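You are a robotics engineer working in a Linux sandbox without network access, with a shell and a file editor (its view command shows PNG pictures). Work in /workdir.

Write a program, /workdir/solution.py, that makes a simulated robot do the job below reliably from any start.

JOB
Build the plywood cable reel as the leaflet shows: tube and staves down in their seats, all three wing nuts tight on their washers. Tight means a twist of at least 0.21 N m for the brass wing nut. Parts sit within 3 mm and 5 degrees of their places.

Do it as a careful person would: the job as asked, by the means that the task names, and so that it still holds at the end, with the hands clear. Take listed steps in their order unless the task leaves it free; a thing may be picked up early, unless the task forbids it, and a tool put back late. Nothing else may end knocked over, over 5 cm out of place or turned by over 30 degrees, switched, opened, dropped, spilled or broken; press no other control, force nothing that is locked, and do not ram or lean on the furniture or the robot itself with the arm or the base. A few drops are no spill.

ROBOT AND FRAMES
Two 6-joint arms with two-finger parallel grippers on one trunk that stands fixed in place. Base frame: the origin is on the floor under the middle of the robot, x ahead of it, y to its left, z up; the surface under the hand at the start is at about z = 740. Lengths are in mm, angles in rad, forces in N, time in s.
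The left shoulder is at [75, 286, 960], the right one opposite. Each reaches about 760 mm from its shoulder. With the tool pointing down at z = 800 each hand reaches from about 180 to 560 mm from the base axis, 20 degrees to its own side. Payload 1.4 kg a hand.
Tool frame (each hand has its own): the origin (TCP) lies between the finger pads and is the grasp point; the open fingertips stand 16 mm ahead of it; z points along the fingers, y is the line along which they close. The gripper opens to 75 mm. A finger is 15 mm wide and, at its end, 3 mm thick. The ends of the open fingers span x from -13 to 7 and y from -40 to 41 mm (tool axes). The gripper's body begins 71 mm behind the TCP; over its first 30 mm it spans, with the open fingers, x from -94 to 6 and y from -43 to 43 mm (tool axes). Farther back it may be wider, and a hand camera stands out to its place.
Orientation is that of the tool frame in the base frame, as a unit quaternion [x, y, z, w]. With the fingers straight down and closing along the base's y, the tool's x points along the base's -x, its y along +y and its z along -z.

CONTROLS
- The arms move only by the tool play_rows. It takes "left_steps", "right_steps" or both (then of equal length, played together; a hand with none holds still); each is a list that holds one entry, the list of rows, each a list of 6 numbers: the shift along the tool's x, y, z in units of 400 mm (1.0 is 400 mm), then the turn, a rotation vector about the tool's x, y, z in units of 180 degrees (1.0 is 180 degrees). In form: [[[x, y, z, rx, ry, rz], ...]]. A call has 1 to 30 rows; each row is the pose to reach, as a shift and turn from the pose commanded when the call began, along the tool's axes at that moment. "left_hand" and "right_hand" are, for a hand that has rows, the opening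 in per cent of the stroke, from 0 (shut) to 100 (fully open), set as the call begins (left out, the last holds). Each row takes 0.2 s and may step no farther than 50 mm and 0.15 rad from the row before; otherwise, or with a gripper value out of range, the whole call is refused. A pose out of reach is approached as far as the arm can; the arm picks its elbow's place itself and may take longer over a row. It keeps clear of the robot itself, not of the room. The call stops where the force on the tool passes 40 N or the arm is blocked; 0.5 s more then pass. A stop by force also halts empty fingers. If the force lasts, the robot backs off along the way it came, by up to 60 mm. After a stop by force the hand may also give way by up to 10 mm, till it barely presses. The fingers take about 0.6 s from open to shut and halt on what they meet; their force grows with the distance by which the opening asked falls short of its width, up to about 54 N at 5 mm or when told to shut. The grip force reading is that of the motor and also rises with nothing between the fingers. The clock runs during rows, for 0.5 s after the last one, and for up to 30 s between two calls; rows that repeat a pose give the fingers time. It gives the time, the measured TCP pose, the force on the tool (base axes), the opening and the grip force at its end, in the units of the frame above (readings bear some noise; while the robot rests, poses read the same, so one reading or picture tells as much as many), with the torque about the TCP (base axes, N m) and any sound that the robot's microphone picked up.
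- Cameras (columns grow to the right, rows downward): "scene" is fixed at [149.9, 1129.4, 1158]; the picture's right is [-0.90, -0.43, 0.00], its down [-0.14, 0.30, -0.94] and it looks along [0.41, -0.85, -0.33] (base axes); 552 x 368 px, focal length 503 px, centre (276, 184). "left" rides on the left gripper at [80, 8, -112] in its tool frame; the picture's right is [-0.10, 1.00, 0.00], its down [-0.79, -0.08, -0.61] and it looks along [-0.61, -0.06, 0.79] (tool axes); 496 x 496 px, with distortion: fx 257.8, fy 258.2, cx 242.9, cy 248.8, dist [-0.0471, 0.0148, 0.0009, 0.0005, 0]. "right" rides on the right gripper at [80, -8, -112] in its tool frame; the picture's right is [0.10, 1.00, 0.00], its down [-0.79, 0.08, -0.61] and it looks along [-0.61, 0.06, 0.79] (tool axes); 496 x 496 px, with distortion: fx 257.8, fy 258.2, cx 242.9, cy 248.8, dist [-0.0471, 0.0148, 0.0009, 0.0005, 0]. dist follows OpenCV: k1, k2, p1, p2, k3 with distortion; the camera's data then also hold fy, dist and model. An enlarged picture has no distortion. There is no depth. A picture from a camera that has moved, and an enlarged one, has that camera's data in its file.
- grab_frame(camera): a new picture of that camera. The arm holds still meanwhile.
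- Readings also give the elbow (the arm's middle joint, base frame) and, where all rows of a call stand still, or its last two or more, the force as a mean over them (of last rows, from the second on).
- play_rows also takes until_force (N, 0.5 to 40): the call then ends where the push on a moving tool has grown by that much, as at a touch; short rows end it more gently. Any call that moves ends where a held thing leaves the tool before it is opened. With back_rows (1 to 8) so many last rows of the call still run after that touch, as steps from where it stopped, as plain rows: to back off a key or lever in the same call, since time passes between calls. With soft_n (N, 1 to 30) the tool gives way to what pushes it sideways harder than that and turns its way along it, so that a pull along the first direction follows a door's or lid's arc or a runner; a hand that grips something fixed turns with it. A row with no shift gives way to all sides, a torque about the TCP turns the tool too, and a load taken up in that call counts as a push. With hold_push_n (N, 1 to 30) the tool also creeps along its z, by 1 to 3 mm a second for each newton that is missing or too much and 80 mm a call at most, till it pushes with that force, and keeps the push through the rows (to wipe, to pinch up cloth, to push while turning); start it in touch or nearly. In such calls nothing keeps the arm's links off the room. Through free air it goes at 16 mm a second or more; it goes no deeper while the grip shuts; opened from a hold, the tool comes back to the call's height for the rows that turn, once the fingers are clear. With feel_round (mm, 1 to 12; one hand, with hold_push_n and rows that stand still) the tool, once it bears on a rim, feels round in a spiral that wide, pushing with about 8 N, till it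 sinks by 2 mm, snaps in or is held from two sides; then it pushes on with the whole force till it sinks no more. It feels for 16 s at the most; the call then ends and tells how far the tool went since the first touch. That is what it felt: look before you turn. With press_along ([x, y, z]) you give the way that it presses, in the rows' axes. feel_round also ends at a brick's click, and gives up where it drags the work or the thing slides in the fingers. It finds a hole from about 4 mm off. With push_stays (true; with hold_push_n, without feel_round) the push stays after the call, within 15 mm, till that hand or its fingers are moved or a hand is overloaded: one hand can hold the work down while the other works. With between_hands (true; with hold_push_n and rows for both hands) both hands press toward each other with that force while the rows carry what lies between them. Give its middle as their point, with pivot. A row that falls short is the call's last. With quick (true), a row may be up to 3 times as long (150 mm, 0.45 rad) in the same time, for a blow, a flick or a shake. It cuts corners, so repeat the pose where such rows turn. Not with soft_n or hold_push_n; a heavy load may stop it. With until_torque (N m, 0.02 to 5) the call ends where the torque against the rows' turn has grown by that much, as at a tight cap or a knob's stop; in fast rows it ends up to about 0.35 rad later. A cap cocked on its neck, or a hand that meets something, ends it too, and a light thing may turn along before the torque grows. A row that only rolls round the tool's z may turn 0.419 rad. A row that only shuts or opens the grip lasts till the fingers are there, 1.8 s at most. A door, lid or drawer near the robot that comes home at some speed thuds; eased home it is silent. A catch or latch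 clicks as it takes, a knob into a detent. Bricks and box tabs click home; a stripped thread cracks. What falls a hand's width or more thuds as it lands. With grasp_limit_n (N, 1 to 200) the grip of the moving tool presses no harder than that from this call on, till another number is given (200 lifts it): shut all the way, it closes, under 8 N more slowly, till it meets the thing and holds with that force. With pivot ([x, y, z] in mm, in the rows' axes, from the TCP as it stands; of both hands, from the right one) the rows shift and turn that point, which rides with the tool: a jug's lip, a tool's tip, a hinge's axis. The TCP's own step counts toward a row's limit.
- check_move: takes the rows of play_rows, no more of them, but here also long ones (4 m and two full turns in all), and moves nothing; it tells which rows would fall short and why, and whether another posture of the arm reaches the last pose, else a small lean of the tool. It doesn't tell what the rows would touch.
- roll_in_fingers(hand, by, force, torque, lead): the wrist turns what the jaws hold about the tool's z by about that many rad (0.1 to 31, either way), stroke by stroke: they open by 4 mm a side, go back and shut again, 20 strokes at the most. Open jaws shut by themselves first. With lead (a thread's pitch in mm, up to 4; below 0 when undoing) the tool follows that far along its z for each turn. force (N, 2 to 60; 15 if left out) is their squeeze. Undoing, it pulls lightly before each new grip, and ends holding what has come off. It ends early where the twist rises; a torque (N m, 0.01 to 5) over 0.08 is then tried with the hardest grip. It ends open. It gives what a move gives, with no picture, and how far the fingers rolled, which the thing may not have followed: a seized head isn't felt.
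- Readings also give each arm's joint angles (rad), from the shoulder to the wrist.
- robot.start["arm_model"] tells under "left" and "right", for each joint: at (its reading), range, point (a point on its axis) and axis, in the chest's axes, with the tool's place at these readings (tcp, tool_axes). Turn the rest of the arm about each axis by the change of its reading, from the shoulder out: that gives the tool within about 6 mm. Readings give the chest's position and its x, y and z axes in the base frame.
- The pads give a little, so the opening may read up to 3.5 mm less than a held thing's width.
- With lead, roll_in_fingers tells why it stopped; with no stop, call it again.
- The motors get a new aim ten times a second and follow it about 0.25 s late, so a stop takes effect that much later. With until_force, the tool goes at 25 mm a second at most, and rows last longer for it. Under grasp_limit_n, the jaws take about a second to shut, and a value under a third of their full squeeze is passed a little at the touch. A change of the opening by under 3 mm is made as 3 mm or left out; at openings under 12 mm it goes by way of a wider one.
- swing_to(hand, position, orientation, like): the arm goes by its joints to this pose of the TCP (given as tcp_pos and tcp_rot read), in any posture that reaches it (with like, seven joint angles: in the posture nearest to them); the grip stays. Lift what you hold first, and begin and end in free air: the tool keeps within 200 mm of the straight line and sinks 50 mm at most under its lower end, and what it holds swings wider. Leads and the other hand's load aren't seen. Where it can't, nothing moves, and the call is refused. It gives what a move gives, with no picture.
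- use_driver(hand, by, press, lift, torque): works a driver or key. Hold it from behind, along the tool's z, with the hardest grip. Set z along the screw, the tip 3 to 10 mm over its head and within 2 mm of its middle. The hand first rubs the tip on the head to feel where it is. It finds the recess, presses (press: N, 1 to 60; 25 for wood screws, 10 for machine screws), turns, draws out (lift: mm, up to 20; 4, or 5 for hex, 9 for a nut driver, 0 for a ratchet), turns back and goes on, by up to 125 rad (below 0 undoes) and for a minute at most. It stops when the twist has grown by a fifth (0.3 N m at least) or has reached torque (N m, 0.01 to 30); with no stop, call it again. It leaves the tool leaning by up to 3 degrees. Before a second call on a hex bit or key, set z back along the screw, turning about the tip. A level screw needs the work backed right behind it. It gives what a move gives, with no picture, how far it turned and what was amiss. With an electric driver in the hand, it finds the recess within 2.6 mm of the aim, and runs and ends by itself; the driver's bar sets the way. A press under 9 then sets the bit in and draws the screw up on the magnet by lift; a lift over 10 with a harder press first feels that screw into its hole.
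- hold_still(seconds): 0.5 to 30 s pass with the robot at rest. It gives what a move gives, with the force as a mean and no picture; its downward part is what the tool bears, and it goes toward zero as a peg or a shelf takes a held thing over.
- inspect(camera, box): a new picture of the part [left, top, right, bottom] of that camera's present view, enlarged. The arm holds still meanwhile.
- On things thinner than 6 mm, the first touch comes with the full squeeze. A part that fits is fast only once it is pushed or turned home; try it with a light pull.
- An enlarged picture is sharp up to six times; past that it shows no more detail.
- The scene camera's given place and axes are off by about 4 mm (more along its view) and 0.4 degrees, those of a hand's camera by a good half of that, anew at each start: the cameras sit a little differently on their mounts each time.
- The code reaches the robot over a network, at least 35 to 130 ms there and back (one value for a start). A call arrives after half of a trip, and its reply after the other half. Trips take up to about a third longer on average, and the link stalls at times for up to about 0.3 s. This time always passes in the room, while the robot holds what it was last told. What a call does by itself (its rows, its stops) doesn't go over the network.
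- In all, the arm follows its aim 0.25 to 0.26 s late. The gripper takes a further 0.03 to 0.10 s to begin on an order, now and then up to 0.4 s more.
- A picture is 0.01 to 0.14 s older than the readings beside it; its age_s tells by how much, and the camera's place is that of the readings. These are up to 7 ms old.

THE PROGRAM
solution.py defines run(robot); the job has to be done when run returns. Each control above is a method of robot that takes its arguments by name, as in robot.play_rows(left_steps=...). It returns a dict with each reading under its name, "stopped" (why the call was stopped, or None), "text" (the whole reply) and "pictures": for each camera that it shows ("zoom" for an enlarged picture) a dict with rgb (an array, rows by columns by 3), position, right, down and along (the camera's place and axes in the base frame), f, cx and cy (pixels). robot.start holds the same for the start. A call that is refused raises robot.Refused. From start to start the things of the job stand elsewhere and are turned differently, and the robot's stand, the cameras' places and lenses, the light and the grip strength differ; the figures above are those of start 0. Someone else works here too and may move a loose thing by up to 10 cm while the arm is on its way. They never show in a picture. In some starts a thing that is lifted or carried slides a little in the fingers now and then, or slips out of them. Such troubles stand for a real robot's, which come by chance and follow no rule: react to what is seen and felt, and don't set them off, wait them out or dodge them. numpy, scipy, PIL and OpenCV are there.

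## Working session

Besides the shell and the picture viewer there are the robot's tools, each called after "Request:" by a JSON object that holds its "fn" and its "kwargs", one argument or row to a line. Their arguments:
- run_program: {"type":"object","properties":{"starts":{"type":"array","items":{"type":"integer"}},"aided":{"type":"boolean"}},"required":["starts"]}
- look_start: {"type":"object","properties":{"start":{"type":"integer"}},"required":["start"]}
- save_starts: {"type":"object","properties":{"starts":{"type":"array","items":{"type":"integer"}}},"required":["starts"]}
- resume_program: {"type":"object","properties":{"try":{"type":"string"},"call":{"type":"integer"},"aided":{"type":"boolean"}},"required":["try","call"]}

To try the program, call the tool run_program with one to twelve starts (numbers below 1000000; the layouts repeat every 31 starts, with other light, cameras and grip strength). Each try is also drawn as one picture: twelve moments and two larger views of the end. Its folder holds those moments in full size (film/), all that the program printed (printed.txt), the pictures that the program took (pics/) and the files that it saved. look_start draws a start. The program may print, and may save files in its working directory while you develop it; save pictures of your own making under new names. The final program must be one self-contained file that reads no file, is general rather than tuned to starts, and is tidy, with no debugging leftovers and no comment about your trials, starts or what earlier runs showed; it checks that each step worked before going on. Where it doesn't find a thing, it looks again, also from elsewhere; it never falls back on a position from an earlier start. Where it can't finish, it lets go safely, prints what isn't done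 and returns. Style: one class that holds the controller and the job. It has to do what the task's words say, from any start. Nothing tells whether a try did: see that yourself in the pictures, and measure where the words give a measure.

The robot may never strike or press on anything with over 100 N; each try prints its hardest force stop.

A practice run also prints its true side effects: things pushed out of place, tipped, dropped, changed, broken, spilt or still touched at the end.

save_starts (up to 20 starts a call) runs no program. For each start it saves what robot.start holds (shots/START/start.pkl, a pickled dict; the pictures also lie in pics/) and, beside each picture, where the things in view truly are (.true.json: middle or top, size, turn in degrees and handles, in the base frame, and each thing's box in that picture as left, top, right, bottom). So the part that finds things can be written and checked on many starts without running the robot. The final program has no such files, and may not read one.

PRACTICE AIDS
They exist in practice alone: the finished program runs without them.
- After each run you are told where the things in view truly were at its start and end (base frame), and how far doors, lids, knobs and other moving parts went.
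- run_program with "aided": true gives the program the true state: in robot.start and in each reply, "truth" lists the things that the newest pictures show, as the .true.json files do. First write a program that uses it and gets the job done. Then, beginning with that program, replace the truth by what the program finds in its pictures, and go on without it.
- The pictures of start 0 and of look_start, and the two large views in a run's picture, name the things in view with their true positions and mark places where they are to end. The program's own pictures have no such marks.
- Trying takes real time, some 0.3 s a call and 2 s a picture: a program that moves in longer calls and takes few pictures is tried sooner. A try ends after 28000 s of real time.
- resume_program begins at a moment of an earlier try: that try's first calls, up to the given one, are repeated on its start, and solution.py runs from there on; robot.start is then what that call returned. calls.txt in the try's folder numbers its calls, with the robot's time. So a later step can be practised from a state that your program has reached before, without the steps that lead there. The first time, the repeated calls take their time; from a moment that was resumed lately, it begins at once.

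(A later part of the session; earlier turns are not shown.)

```bash
cd /workdir; cat src/d_estimate.py src/f_move.py
```

```text
# ---------------------------------------------------------------- the controller and the job

class Trouble(Exception):
    """A step did not work."""


# A joint truly stands at its reading plus six terms: offset, flex under weight, gain, backlash against the motor,
# backlash against weight, and a rest that changes as the arm moves.
JOINT_ERROR_SPREAD = np.array([[30, 30, 35, 40, 40, 60], [0.1, 3, 4, 6, 6, 6], [10] * 6, [2, 1.5, 1.5, 1.5, 1.5, 1.5],
                               [0.1, 3, 2, 2, 2, 2], [1.0, 1.0, 1.2, 1.5, 1.5, 1.5]]) / 1000
MIDDLE_JOINTS = np.array([0, 0.4, 0.2, 0.7, 0, 0])
# Per joint, the lead of the command: bias, friction, friction per N m of weight, share of the load's pull.
LAG_GUESS = np.array([[0, 0.005, 0, 1], [-0.004, 0.003, 0.0021, 0.9], [-0.004, 0.008, 0.0015, 0.9],
                      [0, 0.009, 0.008, 0.9], [0, 0.008, 0, 1], [0, 0.010, 0, 1]])
LAG_SPREAD = np.array([[0.003, 0.002, 0.0003, 0.25]] * 6)
PLAY = 0.002
PULSE_GAIN = np.array([0.4, 0.55, 0.6, 0.4, 0.35, 0.4])
PULSE_NOISE = np.array([0.0012, 0.0025, 0.0025, 0.0008, 0.0008, 0.0008])
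JOINT_SETS = np.array([[number >> j & 1 for j in range(6)] for number in range(1, 64)], float)
PICTURE_NOISE = np.array([0.1, 0.1, 0.1, 0.001, 0.001, 0.001])
# Heading, radius, height, lean and roll of the tool.
SURVEY_STATIONS = {
    "left": [(-0.75, 300, 1000, 0.1, 0.2), (-0.6, 420, 1020, 0.42, -0.2), (-0.25, 350, 1020, 0.25, 0.0),
             (0.0, 430, 1010, 0.45, 0.25), (0.5, 360, 1020, 0.3, -0.3), (0.1, 260, 1000, 0.05, 0.0)],
    "right": [(0.0, 260, 1000, 0.05, 0.0), (-0.1, 430, 1010, 0.45, -0.25), (0.25, 350, 1020, 0.25, 0.0),
              (0.4, 430, 1010, 0.45, 0.2), (0.85, 420, 1020, 0.45, 0.0), (0.7, 300, 1000, 0.1, -0.2)]}
MAP_STEP = 4.0
MAP_AXES = np.arange(150, 830, MAP_STEP), np.arange(-620, 860, MAP_STEP)
OTHER = {"left": "right", "right": "left"}
JOINT_LEVERS = np.array([400, 400, 350, 240, 200, 120])
PARK_HEADINGS = np.array([0.6, 0.9, 0.3, 1.15])
PLATFORM_FRONT = 125.0
# Below this height the robot's own guard keeps the gripper farther from the trunk.
GUARD_HEIGHT, GUARD_FRONT = 900.0, 162.0
REST_HEIGHT = 25.0
TRANSIT_GAP = 25.0
HOVER = 50.0
POISE = 6.0
SWEEP = 160.0
FARTHEST_ROD = 420.0
REGRASP_COST = 8.0
FULL_GRIP, NUT_GRIP = 200, 30
# A nut's thread, its height over the rod's tip when it meets the washer, and the twist (N m) for each rad beyond that.
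PITCH = 1.0
NUT_HOME = -11.0
NUT_STIFFNESS = 0.5
TIGHT = 0.35
WING_CLEARANCE = 41.0
# Per kind: the height of the seat over the reel, how far above it the part first meets its guide, how closely it has to
# be aimed there (level, tilt, yaw), and the way in (outward, upward), which ends where the part is let go.
SEATINGS = {kind: SimpleNamespace(height=height, guide=guide, aim=aim, entry=entry)
            for kind, height, guide, aim, entry in [
                ("tube", -GROOVE, GROOVE, (0.5, 0.025, 1.0), [(0, 45), (0, 22), (0, 0)]),
                ("stave", -GROOVE, GROOVE, (0.5, 0.025, 0.01), [(25, 35), (0, 22), (0, 0)]),
                ("top", 132, 27, (0.6, 0.015, 0.012), [(0, 60), (0, 43), (0, 0)]),
                ("hub", 132, 15, (0.5, 0.02, 0.012), [(0, 48), (0, 30), (0, 0)]),
                ("washer", 134, 13, (0.7, 0.1, 1.0), [(0, 45), (0, 28), (0, RIB)]),
                ("nut", 136, 11, (0.7, 0.03, 0.1), [(0, 42), (0, 25), (0, 2)])]}
PARTS = ["reel", "top", "stave 0", "stave 1", "stave 2", "hub", "tube", "washer 0", "washer 1", "washer 2", "nut 0", "nut 1",
         "nut 2"]
KINDS = {"reel": reel_shape, "top": top_shape, "stave": stave_shape, "hub": hub_shape, "tube": tube_shape,
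         "washer": washer_shape, "board": board_shape, "ribs": ribs_shape, "nut": nut_shape, "rod": rod_shape,
         "flange": flange_shape}


def map_cells(places):
    return tuple(np.clip(np.rint((places[..., i] - axis[0]) / MAP_STEP).astype(int), 0, len(axis) - 1)
                 for i, axis in enumerate(MAP_AXES))


def strain(q):
    """The cost of coming near the end of a joint, or near the straight elbow, where small moves can't be controlled."""
    return 4 * np.clip(1 - joint_slack(q) / 0.3, 0, 1) ** 2 + 40 * np.fmax(-0.62 - q[..., 2], 0) ** 2


class ReelBuilder:
    """Keeps one joint estimate of the arms' errors and the things' poses, and builds the reel with it."""

    def __init__(self, robot):
        self.robot = robot
        self.rng = np.random.default_rng(0)
        self.shapes = {kind: make() for kind, make in KINDS.items()}
        self.covariance = np.zeros((0, 0))
        self.nodes, self.things, self.arms, self.lenses, self.whites = {}, {}, {}, {}, {}
        self.kept, self.stationed = None, False
        for hand, side in SIDE.items():
            self.anchor(hand + " base", None, shift(60, 300 * side, 960), [5, 5, 4, 0.01, 0.014, 0.005])
            q, base = self.joint_reading(robot.start, hand), shift(60, 300 * side, 960)
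            mount = invert(base @ arm_frames(q)[6]) @ stated_pose(robot.start["pictures"][hand])
            self.anchor(hand + " camera", hand, mount, [1.5, 1.5, 1.5, 0.003, 0.003, 0.003])
            self.arms[hand] = SimpleNamespace(
                base=base, mount=mount, pictures=1, q=q, command=q, way=np.zeros(6), extra=np.zeros((6, 2)), held=None, way_out=[], clear=75,
                opening=robot.start[hand + "_opening"], errors=np.zeros((6, 6)), at=self.extend(36),
                lag=LAG_GUESS.copy(), lag_spread=np.array([np.diag(row ** 2) for row in LAG_SPREAD]))
            self.covariance[self.arms[hand].at, self.arms[hand].at] = np.diag(JOINT_ERROR_SPREAD.ravel() ** 2)
        self.anchor("scene camera", None, stated_pose(robot.start["pictures"]["scene"]), [3, 3, 6, 0.005, 0.005, 0.005])
        for camera, picture in robot.start["pictures"].items():
            self.lenses[camera] = make_view(camera, picture)

    # ------------------------------------------------------------ the estimate

    def extend(self, count):
        self.covariance = np.pad(self.covariance, (0, count))
        return slice(len(self.covariance) - count, len(self.covariance))

    def anchor(self, name, parent, pose, spread):
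        """Starts the estimate of a pose over its parent afresh; spread is a covariance or six deviations."""
        at = self.nodes[name].at if name in self.nodes else self.extend(6)
        self.nodes[name] = SimpleNamespace(parent=parent, pose=pose, at=at)
        self.covariance[at] = self.covariance[:, at] = 0
        self.covariance[at, at] = spread if np.ndim(spread) == 2 else np.diag(np.square(spread))

    def loosen(self, name, spread):
        at = self.nodes[name].at
        self.covariance[at, at] += spread

    def error_terms(self, hand, q):
        arm = self.arms[hand]
        torque = sum(weight_torques(q, *self.load(hand)))
        return np.stack(np.broadcast_arrays(1.0, torque, q - MIDDLE_JOINTS, arm.way, np.tanh(torque / 0.05), 1.0), -2)

    def true_joints(self, hand, q):
        return q + (self.error_terms(hand, q) * self.arms[hand].errors).sum(-2)

    def load(self, hand):
        """The mass in the hand, and its place in the tool's frame."""
        name = self.arms[hand].held
        if name is None:
            return 0.0, np.zeros(3)
        return self.things[name].shape.mass, spot(self.nodes[name].pose, self.things[name].shape.centre)

    def linearised(self, name):
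        """The pose of a hand, camera or thing in the room, and how its twist follows the estimate's errors."""
        if name is None:
            return EYE, np.zeros((6, len(self.covariance)))
        if name in SIDE:
            arm = self.arms[name]
            terms = self.error_terms(name, arm.q)
            q = arm.q + (terms * arm.errors).sum(0)
            parent, own, at = name + " base", arm_frames(q)[6], arm.at
            effect = (arm_screws(q)[:, None] * terms).reshape(6, 36)
        else:
            node = self.nodes[name]
            parent, own, at, effect = node.parent, node.pose, node.at, np.eye(6)
        pose, slope = self.linearised(parent)
        slope = adjoint(invert(own)) @ slope
        slope[:, at] += effect
        return pose @ own, slope

    def pose(self, name):
        if name is None:
            return EYE
        if name in SIDE:
            return self.nodes[name + " base"].pose @ arm_frames(self.true_joints(name, self.arms[name].q))[6]
        return self.pose(self.nodes[name].parent) @ self.nodes[name].pose

    def centre(self, name):
        return spot(self.pose(name), self.things[name].shape.centre)

    def relative(self, name, frame):
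        (pose, slope), (frame_pose, frame_slope) = self.linearised(name), self.linearised(frame)
        pose = invert(frame_pose) @ pose
        return pose, slope - adjoint(invert(pose)) @ frame_slope

    def reparent(self, name, parent):
        """Lets the thing ride with another parent from now on."""
        pose, slope = self.relative(name, parent)
        node = self.nodes[name]
        node.parent, node.pose = parent, pose
        self.covariance[node.at] = slope @ self.covariance
        self.covariance[:, node.at] = self.covariance @ slope.T

    def absorb(self, name, frame, measured, information):
        """Corrects the estimate by a measured pose of a thing in a frame."""
        noise = np.diag(PICTURE_NOISE ** 2)
        information = information @ np.linalg.inv(np.eye(6) + noise @ information)
        applied = np.zeros(len(self.covariance))
        for _ in range(3):
            pose, slope = self.relative(name, frame)
            lever = self.covariance @ slope.T
            gain = lever @ np.linalg.solve(np.eye(6) + information @ slope @ lever, information)
            step = gain @ (untwist(invert(pose) @ measured) + slope @ applied) - applied
            applied += step
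            for node in self.nodes.values():
                node.pose = node.pose @ twist(step[node.at])
            for arm in self.arms.values():
                arm.errors += step[arm.at].reshape(6, 6)
        self.covariance -= gain @ lever.T
        self.covariance = (self.covariance + self.covariance.T) / 2

    def set_joints(self, hand, q):
        """Notes new joint readings; the farther a joint has turned, the less is known of its unexplained error."""
        arm = self.arms[hand]
        moved = np.abs(q - arm.q)
        keep = np.exp(-(moved + 0.3 * moved.max()) / 0.4 - 0.03 * np.minimum(moved / 0.003, 1))
        at = np.arange(arm.at.stop - 6, arm.at.stop)
        self.covariance[at] *= keep[:, None]
        self.covariance[:, at] *= keep
        self.covariance[at, at] += (1 - keep ** 2) * JOINT_ERROR_SPREAD[5] ** 2
        arm.errors[5] *= keep
        arm.q = q

    @staticmethod
    def joint_reading(reply, hand):
        side = SIDE[hand]
        q = (np.delete(reply[hand + "_joint angles"], 2) - np.array([0, 0, PI / 2, 0, PI / 2, 0])) * [-side, 1, 1, 1, side, -side]
        tool = shift(60, 300 * side, 960) @ arm_frames(q)[6]
        slope = tool[:3, :3] @ arm_screws(q)[:3]
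        return q + slope.T @ np.linalg.solve(slope @ slope.T + 350.0 ** 2 * np.eye(3) / 4, reply[hand + "_tcp_pos"] - tool[:3, 3])

    # ------------------------------------------------------------ moving

    def solve(self, hand, tools):
        """The joint readings at which the tool truly stands at a pose, or at each of many."""
        true = arm_joints(invert(self.nodes[hand + " base"].pose) @ tools)
        reachable = np.isfinite(true).all(-1)
        q = true.copy()
        for _ in range(3 if true.size < 3000 else 1):
            q[reachable] += true[reachable] - self.true_joints(hand, q[reachable])
        return q

    def lag_terms(self, hand, q, way):
        """What the command must lead a joint by is made of a bias, friction, friction from weight, and the load's pull."""
        own, carried = weight_torques(q, *self.load(hand))
        return np.stack(np.broadcast_arrays(1.0, way, way * np.abs(own + carried), -carried / STIFFNESS), -1)

    def lead(self, hand, q, way):
        """The command that holds the joints at q, or just turns them the given ways."""
        return q + dot(self.lag_terms(hand, q, way), self.arms[hand].lag)

    def send(self, commands, opening=None, **options):
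        """Plays rows of joint commands, for one hand or both."""
        rows = {}
        for hand, joints in commands.items():
            rows[hand], last = [], self.arms[hand].command
            for q in np.clip(joints, LOWEST + 0.004, HIGHEST - 0.004):
                rows[hand] += list(subdivided(last, q, 3 if options.get("quick") else 1))
                last = q
        length = max(map(len, rows.values()))
        rows = {hand: np.array(joints + joints[-1:] * (length - len(joints))) for hand, joints in rows.items()}
        if opening is not None:
            options.update({hand + "_hand": float(np.clip(opening / 0.75, 0, 100)) for hand in rows})
        for first in range(0, length, 30):
            for hand, joints in rows.items():
                arm, joints = self.arms[hand], joints[first:first + 30]
                steps = untwist(invert(arm_frames(arm.command)[6]) @ arm_frames(joints)[6])
                options[hand + "_steps"] = [(steps / [400, 400, 400, PI, PI, PI]).tolist()]
                arm.command = joints[-1]
            try:
                reply = self.robot.play_rows(**options)
            except self.robot.Refused as refusal:
                for hand in rows:
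                    self.resync(hand)
                raise Trouble(f"the move was refused: {refusal}")
            self.read(reply)
            shortfalls = [float(mm) for mm in re.findall(r"short by ([0-9.]+) mm", reply["text"])]
            if reply["stopped"] or "out of reach" in reply["text"]:
                for hand in rows:
                    self.resync(hand)
                if reply["stopped"] or max(shortfalls, default=np.inf) > 10:
                    raise Trouble("the move was cut short: " + (reply["stopped"] or "out of reach"))

    def play(self, paths, free=True, press=0.0, focus=np.zeros(3), **options):
        """Moves the hands along paths of joint readings, bearing down with a force at a point of the tool.

        In free air the joints' lag is learned from the outcome.
        """
        commands, last_ways = {}, {}
        for hand, path in paths.items():
            ways, way, last = [], np.zeros(6), self.arms[hand].q
            for q in path:
                turning = np.abs(q - last) > PLAY
                way, last = np.where(turning, np.sign(q - last), way), np.where(turning, q, last)
                ways.append(way)
            last_ways[hand], rests = way, 2 if options.get("quick") else 1
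            path = np.vstack([path] + rests * [path[-1:]])
            bearing = weight_torques(path, press / 9.81, focus)[1] / STIFFNESS
            commands[hand] = self.lead(hand, path, np.array(ways + rests * ways[-1:])) + bearing
        paths = {hand: np.vstack([self.arms[hand].q, path]) for hand, path in paths.items()}
        self.send(commands, **options)
        for hand, path in paths.items():
            arm = self.arms[hand]
            for j in range(6):
                far = path[np.abs(path[:, j] - path[-1, j]) > 0.02, j]
                if len(far) and abs(arm.q[j] - far[-1]) > 0.01:
                    arm.way[j] = np.sign(arm.q[j] - far[-1])
                    arm.extra[j] = 0
                    if free and not options.get("quick") and arm.way[j] == last_ways[hand][j]:
                        self.learn_lag(hand, j)

    def read(self, reply):
        for hand, arm in self.arms.items():
            self.note_joints(hand, self.joint_reading(reply, hand))
            arm.opening, arm.torque = reply[hand + "_opening"], reply[hand + "_ft_torque"]

    def note_joints(self, hand, q):
        arm = self.arms[hand]
        moved = np.abs(q - arm.q) > 0.0007
        arm.way = np.clip(arm.way + moved * (q - arm.q) / PLAY, -1, 1)
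        if moved.any():
            self.set_joints(hand, q)
        arm.q = q

    def learn_lag(self, hand, j):
        arm = self.arms[hand]
        terms = self.lag_terms(hand, arm.q, arm.way)[j]
        arm.lag_spread[j] += np.diag(np.square([0.001, 0.0003, 0, 0]))
        lever = arm.lag_spread[j] @ terms
        gain = lever / (terms @ lever + 0.004 ** 2)
        arm.lag[j] += gain * np.clip(arm.command[j] - arm.q[j] - terms @ arm.lag[j], -0.012, 0.012)
        arm.lag_spread[j] -= np.outer(gain, lever)

    def resync(self, hand):
        """At the start and after a stop the robot's own command is unknown; a swing to where the hand stands sets it."""
        arm = self.arms[hand]
        arm.command = arm.q
        for height in (0, 3, 8):
            command = self.lead(hand, arm.q, 0.0)
            tool = shift(z=height) @ arm.base @ arm_frames(np.clip(command, LOWEST + 0.01, HIGHEST - 0.01))[6]
            try:
                reply = self.robot.swing_to(hand=hand, position=tool[:3, 3].tolist(),
                                            orientation=Rotation.from_matrix(tool[:3, :3]).as_quat().tolist())
            except self.robot.Refused:
                continue
            self.read(reply)
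            arm.command = arm.q if reply["stopped"] else arm_joints(invert(arm.base) @ tool)
            if not reply["stopped"]:
                return

    def glide(self, hand, waypoints, step=7.0, **options):
        """Moves the tool along straight lines, by about step mm a row."""
        tools, last = [], self.pose(hand)
        for goal in waypoints:
            move = untwist(invert(last) @ goal)
            count = int(max(norm(move[:3]), 200 * norm(move[3:])) / step) + 1
            tools += list(last @ twist(np.linspace(0, 1, count + 1)[1:, None] * move))
            last = goal
        path = self.solve(hand, np.array(tools))
        if joint_slack(path).min() < -0.02:
            raise Trouble("a pose is out of reach")
        self.play({hand: path}, **options)

    def nudge(self, hand, wanted):
        """Turns sticking joints by a few mrad, with a short pulse beyond their friction, and learns what that takes."""
        arm = self.arms[hand]
        before, way = arm.q, np.sign(wanted)
        side, each = (way > 0).astype(int), np.arange(6)
        pulse = self.lead(hand, before, 1.25 * way) + way * arm.extra[each, side] + wanted / PULSE_GAIN
        self.send({hand: np.array([pulse, self.lead(hand, before + wanted, 0.0)])})
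        got = way * (arm.q - before)
        short = (np.abs(wanted) - got) / PULSE_GAIN
        arm.extra[each, side] += np.abs(way) * np.where(got < 0.0005, np.clip(short, 0.003, 0.008), 0.35 * short)
        arm.extra = np.clip(arm.extra, -0.012, 0.025)

    def offsets(self, hand, goal, focus):
        """The shift and turn (room axes) from a point of the tool to its goal, and how the joints move that point."""
        tool = self.pose(hand)
        A = adjoint(invert(shift(*spot(tool, focus))) @ tool)
        return A @ untwist(invert(tool) @ goal), A @ arm_screws(self.true_joints(hand, self.arms[hand].q))

    def settle(self, hand, goal, allowed, focus=np.zeros(3), tries=7):
        """Brings a point of the tool to its goal within what is allowed in level, height, tilt and yaw.

        Where no height is given, it brings the point to where a turn of the shoulder alone lowers it onto the goal.
        Gives how many corrections that took.
        """
        level, height, tilt, yaw = allowed
        weights, stalls = 1 / np.array([level, level, height or 1, tilt, tilt, yaw]), 1.0
        for count in range(tries):
            error, slope = self.offsets(hand, goal, focus)
            if norm(error[:2]) > 6 or norm(error[3:5]) > tilt + 0.05 or abs(error[5]) > yaw + 0.05:
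                self.glide(hand, [goal if height else self.poised(hand, goal)], step=4)
                continue
            if height is None:
                if not 0.3 * POISE < -error[2] < 2 * POISE:
                    self.lower(hand, -error[2] - POISE - stalls * np.sign(error[2] + POISE), focus)
                    stalls += 2.5
                    continue
                share = slope[:, 1] / slope[2, 1]
                error, slope = error - share * error[2], slope - np.outer(share, slope[2])
            error, slope = weights * error, weights[:, None] * slope
            self.note_settle(hand, count, error)
            if max(norm(error[:2]), abs(error[2]), norm(error[3:5]), abs(error[5])) < 1:
                return count
            steps = np.linalg.pinv(slope * JOINT_SETS[:, None], 1e-6) @ error * JOINT_SETS
            noise = norm(slope.T) * 0.6 * (PULSE_NOISE * JOINT_SETS + 0.2 * np.abs(steps))
            step = steps[np.argmin(norm(steps @ slope.T - error) ** 2 + norm(noise) ** 2 + norm(steps / 0.04) ** 2)]
            if np.abs(step).max() > 0.025:
                self.play({hand: self.arms[hand].q + np.array([step / 2, step])})
            else:
                self.nudge(hand, step * 0.014 / max(0.014, np.abs(step).max()))
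        return tries

    def note_settle(self, *what):
        pass

    def poised(self, hand, goal):
        """The pose a little above the goal from which a turn of the shoulder alone lowers the tool onto it."""
        base = self.nodes[hand + " base"].pose
        true = arm_joints(invert(base) @ goal)
        if joint_slack(true) < -0.2:
            raise Trouble("a pose is out of reach")
        true[1] -= POISE / (norm((goal - base)[:2, 3]) - 20)
        return base @ arm_frames(true)[6]

    def lower(self, hand, depth, focus=np.zeros(3)):
        """Lowers a point of the tool by the shoulder alone, so that friction keeps the other joints where they are."""
        angle = -depth / self.offsets(hand, self.pose(hand), focus)[1][2, 1]
        shares = np.minimum(np.arange(1, abs(depth) / 4 + 2) * 4 / abs(depth), 1)
        shoulder = np.eye(6)[1]
        self.send({hand: self.lead(hand, self.arms[hand].q + shares[:, None] * angle * shoulder, np.sign(angle) * shoulder)})

    def release(self, hand, opening):
        """Frees the jaws while the push is taken out of the arm, so that the hand neither dips nor lifts what it held."""
        arm = self.arms[hand]
        self.send({hand: self.lead(hand, arm.q[None], arm.way / 2)}, opening, grasp_limit_n=FULL_GRIP)

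    def set_jaws(self, hand, opening, force=FULL_GRIP):
        self.send({hand: self.arms[hand].command[None]}, opening, grasp_limit_n=force)

    def paced(self, corners, first=12.0, last=8.0, fastest=42.0):
        """Rows along straight lines in joint space, short near both ends; a radian counts as 330 mm."""
        fine = np.vstack([corners[:1]] + [np.linspace(a, b, 21)[1:] for a, b in zip(corners, corners[1:])])
        tools = arm_frames(fine)[6]
        steps = untwist(invert(tools[:-1]) @ tools[1:])
        along = np.r_[0, np.cumsum(np.maximum(norm(steps[:, :3]), 330 * norm(steps[:, 3:])) + 1e-6)]
        rate = 1 / np.minimum(np.minimum(first + along, last + (along[-1] - along)), fastest)
        time = np.r_[0, np.cumsum(np.diff(along) * (rate[1:] + rate[:-1]) / 2)]
        moments = np.linspace(0, time[-1], int(time[-1] + 0.7) + 2)[1:] if time[-1] > 1 else time[-1:]
        return np.array([np.interp(moments, time, joint) for joint in fine.T]).T

    def move(self, hand, goal, opening=None):
        """Brings the joints through free air to the given readings."""
        if joint_slack(goal) < 0:
            raise Trouble("a pose is out of reach")
        self.play({hand: self.route(hand, goal, max(self.arms[hand].opening, opening or 0))}, opening=opening)

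    def park(self, hand):
        """Takes an arm aside, to where it least hides the reel from the scene camera."""
        goals = arm_joints(np.array([pointing(polar(250, heading, 40), heading, 0.2) for heading in SIDE[hand] * PARK_HEADINGS]))
        balls = self.arm_balls(hand, goals, 40)
        aside = segment_distance(balls[..., :3], self.pose("scene camera")[:3, 3], self.centre("reel") + 70 * UP) - balls[..., 3]
        goal = goals[np.minimum(aside.min(1) // 25, 3).argmax()]
        if np.abs(goal - self.arms[hand].q).max() > 0.1:
            self.move(hand, goal)

    def travel(self, hand, tool, opening=None):
        """Brings the tool through free air to a pose, with the other arm out of the way."""
        self.park(OTHER[hand])
        self.move(hand, self.solve(hand, tool), opening)
```

```bash
cd /workdir; cat src/e_look.py
```

```text
    # ------------------------------------------------------------ looking

    def shoot(self, camera, points=None):
        """Takes a picture; with points of the room, an enlarged one of just these."""
        if points is None:
            picture = self.robot.grab_frame(camera=camera)["pictures"][camera]
        else:
            lens = self.lenses[camera]
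            pixels = np.clip(project(lens, carry(invert(self.pose(camera + " camera")), points)), 0, lens.size)
            low, high = pixels.min(0) - 12, pixels.max(0) + 12
            half = lens.size / 2 * np.clip(((high - low) / lens.size).max(), 1 / 5, 1)
            middle = np.clip((low + high) / 2, half, lens.size - half)
            frame = [int(x) for x in (*(middle - half), *(middle + half))]
            picture = self.robot.inspect(camera=camera, box=frame)["pictures"]["zoom"]
        view = make_view(camera, picture)
        if camera in SIDE:
            arm, stated = self.arms[camera], invert(self.arms[camera].base) @ stated_pose(picture)
            arm.pictures += 1
            arm.mount = arm.mount @ twist(untwist(invert(arm_frames(arm.q)[6] @ arm.mount) @ stated) / arm.pictures)
            self.note_joints(camera, arm_joints(stated @ invert(arm.mount)))
        view.joints = {hand: (arm.q, arm.way.copy()) for hand, arm in self.arms.items()}
        self.orient(view)
        view.hidden = self.robot_mask(view)
        if points is None:
            self.whites[camera] = self.table_colour(view)
        view.white = self.whites[camera]
        return view

    def orient(self, view):
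        view.pose, slope = self.linearised(view.camera + " camera")
        view.up, view.spread = view.pose[2, :3], slope @ self.covariance @ slope.T

    def revisit(self, views):
        """Yields earlier pictures, each with the estimate set to the posture in which it was taken."""
        present = {hand: (arm.q, arm.way) for hand, arm in self.arms.items()}

        def assume(joints):
            for hand, (q, way) in joints.items():
                self.set_joints(hand, q)
                self.arms[hand].way = way.copy()

        try:
            for view in views:
                assume(view.joints)
                self.orient(view)
                yield view
        finally:
            assume(present)

    def robot_mask(self, view):
        mask = np.zeros(view.size[::-1], np.uint8)
        for hand, arm in self.arms.items():
            tool = invert(view.pose) @ self.pose(hand)
            for piece in gripper_pieces(arm.opening):
                corners = carry(tool, piece)
                if corners[:, 2].max() > 10:
                    cv2.fillConvexPoly(mask, cv2.convexHull(np.clip(project(view, corners), -3e4, 3e4).astype(np.int32)), 1)
            if hand != view.camera:
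                balls = self.arm_balls(hand, self.true_joints(hand, arm.q)[None], arm.opening)[0]
                balls = balls[balls[:, 3] > 8.9]
                for place, radius in zip(carry(invert(view.pose), balls[:, :3]), balls[:, 3]):
                    if place[2] > radius:
                        cv2.circle(mask, project(view, place).astype(int).tolist(), int(radius * view.f / place[2]), 1, -1)
        grow = 2 * int(np.clip(view.f / (90 if view.camera in SIDE else 500), 3, 16)) + 1
        return cv2.dilate(mask, np.ones((grow, grow), np.uint8)) > 0

    def table_colour(self, view):
        """The colour of the bare table, which the camera's cast and brightness are judged by."""
        x, y = np.meshgrid(np.arange(320, 760, 10.0), np.arange(-450, 700, 10.0))
        row, column, shown = pixel_at(view, project(view, carry(invert(view.pose), np.c_[x.ravel(), y.ravel(), np.full(x.size, TABLE)])))
        if shown.sum() < 50:
            return self.whites.get(view.camera, np.median(view.smooth, axis=(0, 1)))
        colours = view.smooth[row[shown], column[shown]]
        grey = colours[np.ptp(colours, axis=1) < 0.3 * colours.max(1)]
        return np.median(grey if len(grey) > 30 else colours, axis=0)

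    def visible_edges(self, view, name, shape, pose):
        """The edges of the shape, at a pose in the camera's frame, that nothing known hides."""
        edges = shape.edges[facing(shape.edges, invert(pose)[:3, 3]) & distinct(view, shape.edges, pose)]
        edges = edges[pixel_at(view, project(view, carry(pose, edges[:, 0])))[2]]
        blockers = [(shape, pose)] + [(self.things[other].shape, invert(view.pose) @ self.pose(other))
                                      for other in self.others(name)]
        for blocker, where in blockers:
            starts = carry(invert(where) @ pose, edges[:, 0] + 0.25 * (edges[:, 2] + edges[:, 3]))
            edges = edges[unblocked(starts, invert(where)[:3, 3], blocker)]
        return edges

    def measure(self, view, name, shape, pose, spread):
        """Fits the shape near a pose in the camera's frame. Gives None where too little of it is in sight."""
        edges = self.visible_edges(view, name, shape, pose)
        if len(edges) < 12:
            return None
        scale = view.f / norm(spot(pose, shape.centre))
        lever = np.c_[np.ones((1, 3)), np.full((1, 3), shape.radius * 0.7)]
        about = adjoint(shift(*-shape.centre))
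        doubt = np.sqrt(np.linalg.eigvalsh(lever.T * (about @ spread @ about.T) * lever).max())
        estimate = np.zeros(6)
        if doubt * scale > 2.5 and doubt > 0.7:
            sample = shape.edges if np.trace(spread[3:, 3:]) > 0.2 ** 2 else edges
            sample = sample[self.rng.permutation(len(sample))[:260]]
            estimate = anneal(lambda twists, tolerance: match(view, shape, sample, pose @ twist(twists), tolerance)[0],
                              shape, spread, max(0.5, 1.5 / scale), self.rng)[0]
            edges = self.visible_edges(view, name, shape, pose @ twist(estimate))
            if len(edges) < 12:
                return SimpleNamespace(quality=0.0, surprise=0.0, count=0, edges=edges, good=np.zeros(len(edges), bool), pose=pose)
        estimate, information, good = fit_edges(view, shape, edges, pose, spread, estimate, np.clip(2 * doubt * scale, 3, 7))
        fitted = pose @ twist(estimate)
        quality = good.mean() * np.clip(0.3 + 1.4 * colour_share(view, shape, fitted, edges), 0, 1)
        return SimpleNamespace(pose=fitted, twist=estimate, information=information, edges=edges, good=good,
                               count=good.sum(), quality=quality, surprise=estimate @ np.linalg.solve(spread, estimate))

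    def observe(self, view, name, slack=None):
        """Corrects the estimate by what the picture shows of a thing, allowing for the covariance slack if need be.

        Gives True where the thing is seen, False where it should be and is not, None where it is hidden.
        """
        shape, frame = self.things[name].shape, view.camera + " camera"
        self.orient(view)
        pose, slope = self.relative(name, frame)
        spread = slope @ self.covariance @ slope.T + np.diag(PICTURE_NOISE ** 2)
        fit, extra = self.measure(view, name, shape, pose, spread), 0.0
        if fit is None:
            return None
        if slack is not None and (fit.quality < 0.8 or fit.surprise > 20):
            wider = self.measure(view, name, shape, pose, spread + slack)
            if wider and (wider.quality > fit.quality + 0.08 or fit.surprise > 30):
                fit, extra = wider, slack
        self.note_fit(view, name, fit)
        if fit.quality < 0.5 or fit.surprise > 45:
            return None if len(fit.edges) < 30 else False
        self.loosen(name, extra)
        known = np.linalg.solve(spread + extra, fit.twist)
        measured = fit.pose @ twist(np.linalg.solve(fit.information + 0.02 * np.linalg.inv(spread + extra), known))
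        self.absorb(name, frame, measured, fit.information)
        return True

    def slack(self, name):
        """How far a thing may have gone from its estimate unnoticed: in the fingers, in its seat, or lying loose."""
        thing, pose = self.things[name], self.pose(name)
        if self.nodes[name].parent in SIDE:
            return self.finger_spread(name, 3, 1, 0.04, 0.12)
        if thing.kind == "rod":
            return None
        if thing.seat is not None:
            return self.room_spread(name, pose, 0.6, 0.5, 0.005, 0.8 if thing.kind == "nut" else 0.01)
        featureless = thing.shape.period == 0 and looks_round(thing.shape, pose)
        return self.room_spread(name, pose, 5, 0.3, 0.004, 0.002 if featureless else 8 / thing.shape.radius)

    def surroundings(self, name):
        outline = carry(self.pose(name), self.things[name].shape.outline)
        return np.vstack([outline + step for step in 12 * np.r_[np.eye(3), -np.eye(3)]])

    def look(self, camera, names, points=None):
        """Observes things in a picture of some points, by default of the first thing. Gives what was seen of each."""
        view = self.shoot(camera, self.surroundings(names[0]) if points is None else points)
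        return {name: self.observe(view, name, self.slack(name) if camera in SIDE else None) for name in names}

    def note_fit(self, view, name, fit):
        pass

    def room_spread(self, name, pose, level, height, tilt, yaw):
        """The covariance of a thing at a pose whose centre may be off by these deviations in the room's axes."""
        shape = self.shapes[kind_of(name)]
        A = adjoint(invert(pose) @ shift(*spot(pose, shape.centre)))
        return A @ np.diag(np.square([level, level, height, tilt, tilt, yaw])) @ A.T

    def finger_spread(self, name, slide, across, cant, pivot):
        """The covariance of a held thing that may have moved along and across the pads, and turned between them."""
        pose, shape = self.nodes[name].pose, self.things[name].shape
        small = shape.radius < 30
        A = adjoint(invert(pose) @ shift(*spot(pose, shape.centre) * small))
        return A @ np.diag(np.square([slide, across, slide, cant, pivot * (1 + small), cant])) @ A.T

    def register(self, name, pose, spread, parent=None):
        kind = kind_of(name)
        thing = self.things.setdefault(name, SimpleNamespace(kind=kind, shape=self.shapes[kind], failed=[], balks=[]))
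        thing.lost, thing.seat, thing.checked = False, None, False
        self.anchor(name, parent, pose, spread)

    # ------------------------------------------------------------ finding things

    def others(self, name):
        return [other for other, thing in self.things.items() if other != name and not thing.lost]

    def explained(self, view, name, floor):
        """The pixels that other known things cover, as far as they stand out over a floor."""
        mask = np.zeros(view.size[::-1], np.uint8)
        for other in self.others(name):
            shape = self.things[other].shape
            if shape.colour is not None:
                for part in shape.parts:
                    places = carry(self.pose(other), part)
                    corners = carry(invert(view.pose), places)
                    if corners[:, 2].min() > 10 and (floor < TABLE + 50 or places[:, 2].max() > floor + 5):
                        cv2.fillConvexPoly(mask, cv2.convexHull(np.rint(project(view, corners)).astype(np.int32)), 1)
        return cv2.dilate(mask, np.ones((5, 5), np.uint8)) > 0

    def overlaps(self, name, pose):
        inside = carry(pose, self.shapes[kind_of(name)].inside)
        return any(np.mean(self.things[other].shape.distance(carry(invert(self.pose(other)), inside)) < 0.5) > 0.25
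                   for other in self.others(name))

    def vote(self, views, name, points, colour, doubt, floor=TABLE):
        """The share of the pictures that show a colour at points of the room; one where they are covered counts as doubt."""
        votes, voters = np.zeros(points.size // 3, np.float32), np.full(points.size // 3, 0.3, np.float32)
        for view in views:
            row, column, shown = pixel_at(view, project(view, carry(invert(view.pose), points.reshape(-1, 3))))
            covered = self.explained(view, name, floor)[row, column]
            votes += shown * ~covered * colour_maps(view)[colour, row, column]
            voters += shown * np.where(covered, doubt, 1.0)
        return (votes / voters).reshape(points.shape[:-1])

    def likely_places(self, views, name, rest, floor, near=None, reach=np.inf):
        """Poses on a level surface at which the pictures agree on the colour and outline of a thing, best first."""
        shape = self.shapes[kind_of(name)]
        xs, ys = MAP_AXES
        if near is not None:
            xs, ys = (axis[np.abs(axis - middle) < reach + shape.radius] for axis, middle in zip((xs, ys), near))
        if min(len(xs), len(ys)) < 3:
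            return []
        grid = np.stack(np.meshgrid(xs, ys, indexing="ij"), -1)
        inside, around = (carry(rest, points) for points in (shape.inside, shape.around))
        heights = np.unique(np.round(inside[:, 2] / 30), return_inverse=True)[1]
        levels = np.array([inside[heights == i, 2].mean() for i in range(heights.max() + 1)])
        around = around[np.abs(around[:, 2, None] - levels).min(1) < 6]
        points = np.array([np.dstack([grid, np.full(grid.shape[:2], floor + level)]) for level in levels])
        layers, size = self.vote(views, name, points, shape.colour, 0.3, floor) ** 1.5, int(shape.radius / 4) + 6
        yaws = np.arange(0, 2 * PI, PI / 12) if shape.radius > 30 and not looks_round(shape, rest) else np.zeros(1)
        scores = np.zeros((len(yaws),) + grid.shape[:2])
        for i, yaw in enumerate(yaws):
            kernels = np.zeros((len(levels), 2 * size + 1, 2 * size + 1), np.float32)
            for points, weight in ((inside, 1.0), (around, -0.6)):
                cells = np.rint(carry(turn("z", yaw), points)[:, :2] / 4).astype(int) + size
                np.add.at(kernels, (np.abs(points[:, 2, None] - levels).argmin(1), *cells.T), weight / max(1, len(points)))
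            scores[i] = sum(cv2.filter2D(a, -1, k, borderType=cv2.BORDER_REPLICATE) for a, k in zip(layers, kernels))
        best = ndimage.gaussian_filter(scores.max(0), 0.7)
        peaks = np.argwhere((best == ndimage.maximum_filter(best, max(5, int(shape.radius / 10)))) & (best > 0.03))
        if not len(peaks):
            return []
        peaks = peaks[np.argsort(-best[tuple(peaks.T)])[:40]]
        poses = np.array([shift(*grid[i, j], floor) @ turn("z", yaws[scores[:, i, j].argmax()]) @ rest for i, j in peaks])
        fits, shares = np.array([match(view, shape, shape.edges[::3], invert(view.pose) @ poses, 2 + shape.radius / 20)
                                 for view in views]).transpose(1, 0, 2)
        merits = best[tuple(peaks.T)] * ((fits * shares).sum(0) / (shares.sum(0) + 0.5)) ** 2
        return [pose for pose in poses[np.argsort(-merits)] if not self.overlaps(name, pose)]

    def best_views(self, views, name, pose, count):
        """The pictures that show most of a thing at a pose."""
        shape = self.shapes[kind_of(name)]
        merits = []
        for view in views:
            seen = invert(view.pose) @ pose
            share = len(self.visible_edges(view, name, shape, seen)) / max(1, facing(shape.edges, invert(seen)[:3, 3]).sum())
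            steep = 0.4 + abs(unit(view.pose[:3, 3] - pose[:3, 3])[2])
            merits.append(share ** 2 * steep * view.f / norm(spot(seen, shape.centre)) * (share > 0.25))
        return [views[i] for i in np.argsort(merits)[::-1][:count] if merits[i] > 0.1 * max(merits)]

    def try_place(self, views, name, pose, level, height, tilt):
        """Fits a thing of unknown turn near a pose to the pictures that show it best. Gives the quality and the pose."""
        shape = self.shapes[kind_of(name)]
        views = self.best_views(views, name, pose, 3)
        round_about = looks_round(shape, pose)
        yaw = 0.002 if round_about else 0.3 if shape.radius > 30 else 1.8
        sample = shape.edges[self.rng.permutation(len(shape.edges))[:300]]
        best = 0.0, pose

        def spread(view, pose, *deviations):
            A = adjoint(invert(pose) @ view.pose)
            return self.room_spread(name, pose, *deviations) + A @ view.spread @ A.T

        for first in views[:2]:
            seen = invert(first.pose) @ pose
            finest = max(0.5, 1.5 * norm(seen[:3, 3]) / first.f)

            def score(twists, tolerance):
                value, share = match(first, shape, sample, seen @ twist(twists), tolerance)
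                return value * np.minimum(1, 3 * share)

            seen = seen @ twist(anneal(score, shape, spread(first, pose, level, height, tilt, yaw), finest, self.rng, 300)[0])
            if round_about and shape.period:
                turned = seen @ turn("z", np.arange(0, shape.period, 0.025))
                seen = turned[match(first, shape, shape.edges, turned, 1.5 * finest)[0].argmax()]
            found, qualities = first.pose @ seen, []
            for view in sorted(views, key=lambda view: view is not first):
                fit = self.measure(view, name, shape, invert(view.pose) @ found,
                                   spread(view, found, 2.5, max(1.5, height / 2), max(0.015, tilt / 3), 0.04))
                qualities.append(fit.quality if fit else 0.0)
                if view is first and fit:
                    found = view.pose @ fit.pose
            best = max(best, (float(np.mean(qualities) + np.median(qualities)) / 2, found), key=lambda result: result[0])
            if best[0] > 0.75:
                break
        return best

    def floor_under(self, name, place):
        """The height of the known surface next below a place."""
        heights = np.arange(TABLE, place[2] + 4, 0.5)
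        points = np.c_[np.tile(place[:2], (len(heights), 1)), heights]
        solid = np.zeros(len(heights), bool)
        for other in self.others(name):
            if self.things[other].kind in ("board", "reel", "top", "hub") or other == "ribs" and kind_of(name) == "washer":
                solid |= self.things[other].shape.distance(carry(invert(self.pose(other)), points)) < 0.3
        return heights[solid].max(initial=TABLE)

    def find(self, views, name, stances, near=None, reach=np.inf, least=0.55):
        """Searches the pictures for a thing in each of some stances (rest, height of the floor, looseness of its tilt)."""
        shape = self.shapes[kind_of(name)]
        best = SimpleNamespace(quality=0.0)
        for rest, floor, tilt in stances:
            height = 1.0 + min(60 * tilt, shape.radius / 8)
            for guess in self.likely_places(views, name, rest, floor, near, reach)[:4]:
                quality, pose = self.try_place(views, name, guess, 4 + shape.radius / 15, height, tilt)
                if quality > best.quality and not self.overlaps(name, pose):
                    best = SimpleNamespace(quality=quality, pose=pose, rest=rest, floor=floor, tilt=tilt, height=height)
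                if best.quality > 0.75:
                    break
            if best.quality > 0.8:
                break
        self.note_find(name, best)
        if best.quality < least:
            return False
        if shape.radius < 30 and "board" in self.things:
            best.floor = self.floor_under(name, np.r_[spot(best.pose, shape.centre)[:2], best.floor + 3])
        pose = best.pose if best.tilt > 0.05 else standing(shape, best.pose, best.rest, best.floor)
        self.register(name, pose, self.room_spread(name, pose, 12, best.height / 2, best.tilt, 0.08))
        for view in self.revisit(self.best_views(views, name, pose, 9)):
            self.observe(view, name)
        for view in self.revisit(views):
            self.orient(view)
        return True

    def note_find(self, name, best):
        pass

    def map_table(self, views):
        """Notes where the table is, and where the top flange's rest may stand on it."""
        cells = np.stack(np.meshgrid(*MAP_AXES, [TABLE], indexing="ij"), -1)[:, :, 0]
        under = {name: thing.shape.distance(carry(invert(self.pose(name)), cells + (self.centre(name)[2] - TABLE) * UP))
                 for name, thing in self.things.items() if not thing.lost}
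        table = (self.vote(views, None, cells, BARE, 0.0) > 0.45) | (np.min(list(under.values()), 0) < 14)
        wood = np.minimum(*(self.vote(views, None, cells + height * UP, WOOD, 0.1) for height in (15, 24))) > 0.4
        wood = ndimage.binary_opening(wood & (under["top"] < 130), iterations=1) | (norm((cells - self.centre("top"))[..., :2]) < 120)
        table = ndimage.binary_opening(ndimage.binary_fill_holes(ndimage.binary_closing(table | wood, iterations=3)), iterations=4)
        self.inland = ndimage.distance_transform_edt(np.pad(table, 1))[1:-1, 1:-1] * MAP_STEP
        self.off_rest, self.off_back = (
            (ndimage.distance_transform_edt(~area) - ndimage.distance_transform_edt(area)) * MAP_STEP
            for area in (wood, ~table & (cells[..., 0] > 620) & (np.abs(cells[..., 1] - 150) < 600)))

    def place_board(self):
        """The washers lie in a row on ribs, on the far half of their board."""
        places = np.array([self.centre(name) for name in self.others(None) if kind_of(name) == "washer"])
        middle = (places.max(0) + places.min(0)) / 2
        row = places[places[:, 1].argmax()] - places[places[:, 1].argmin()]
        pose = shift(*middle[:2], TABLE) @ turn("z", np.arctan2(-row[0], row[1])) @ shift(-35)
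        self.register("board", pose, self.room_spread("board", pose, 1, 0.5, 0.002, 0.01))
        self.register("ribs", EYE, np.full(6, 1e-3), "board")
```

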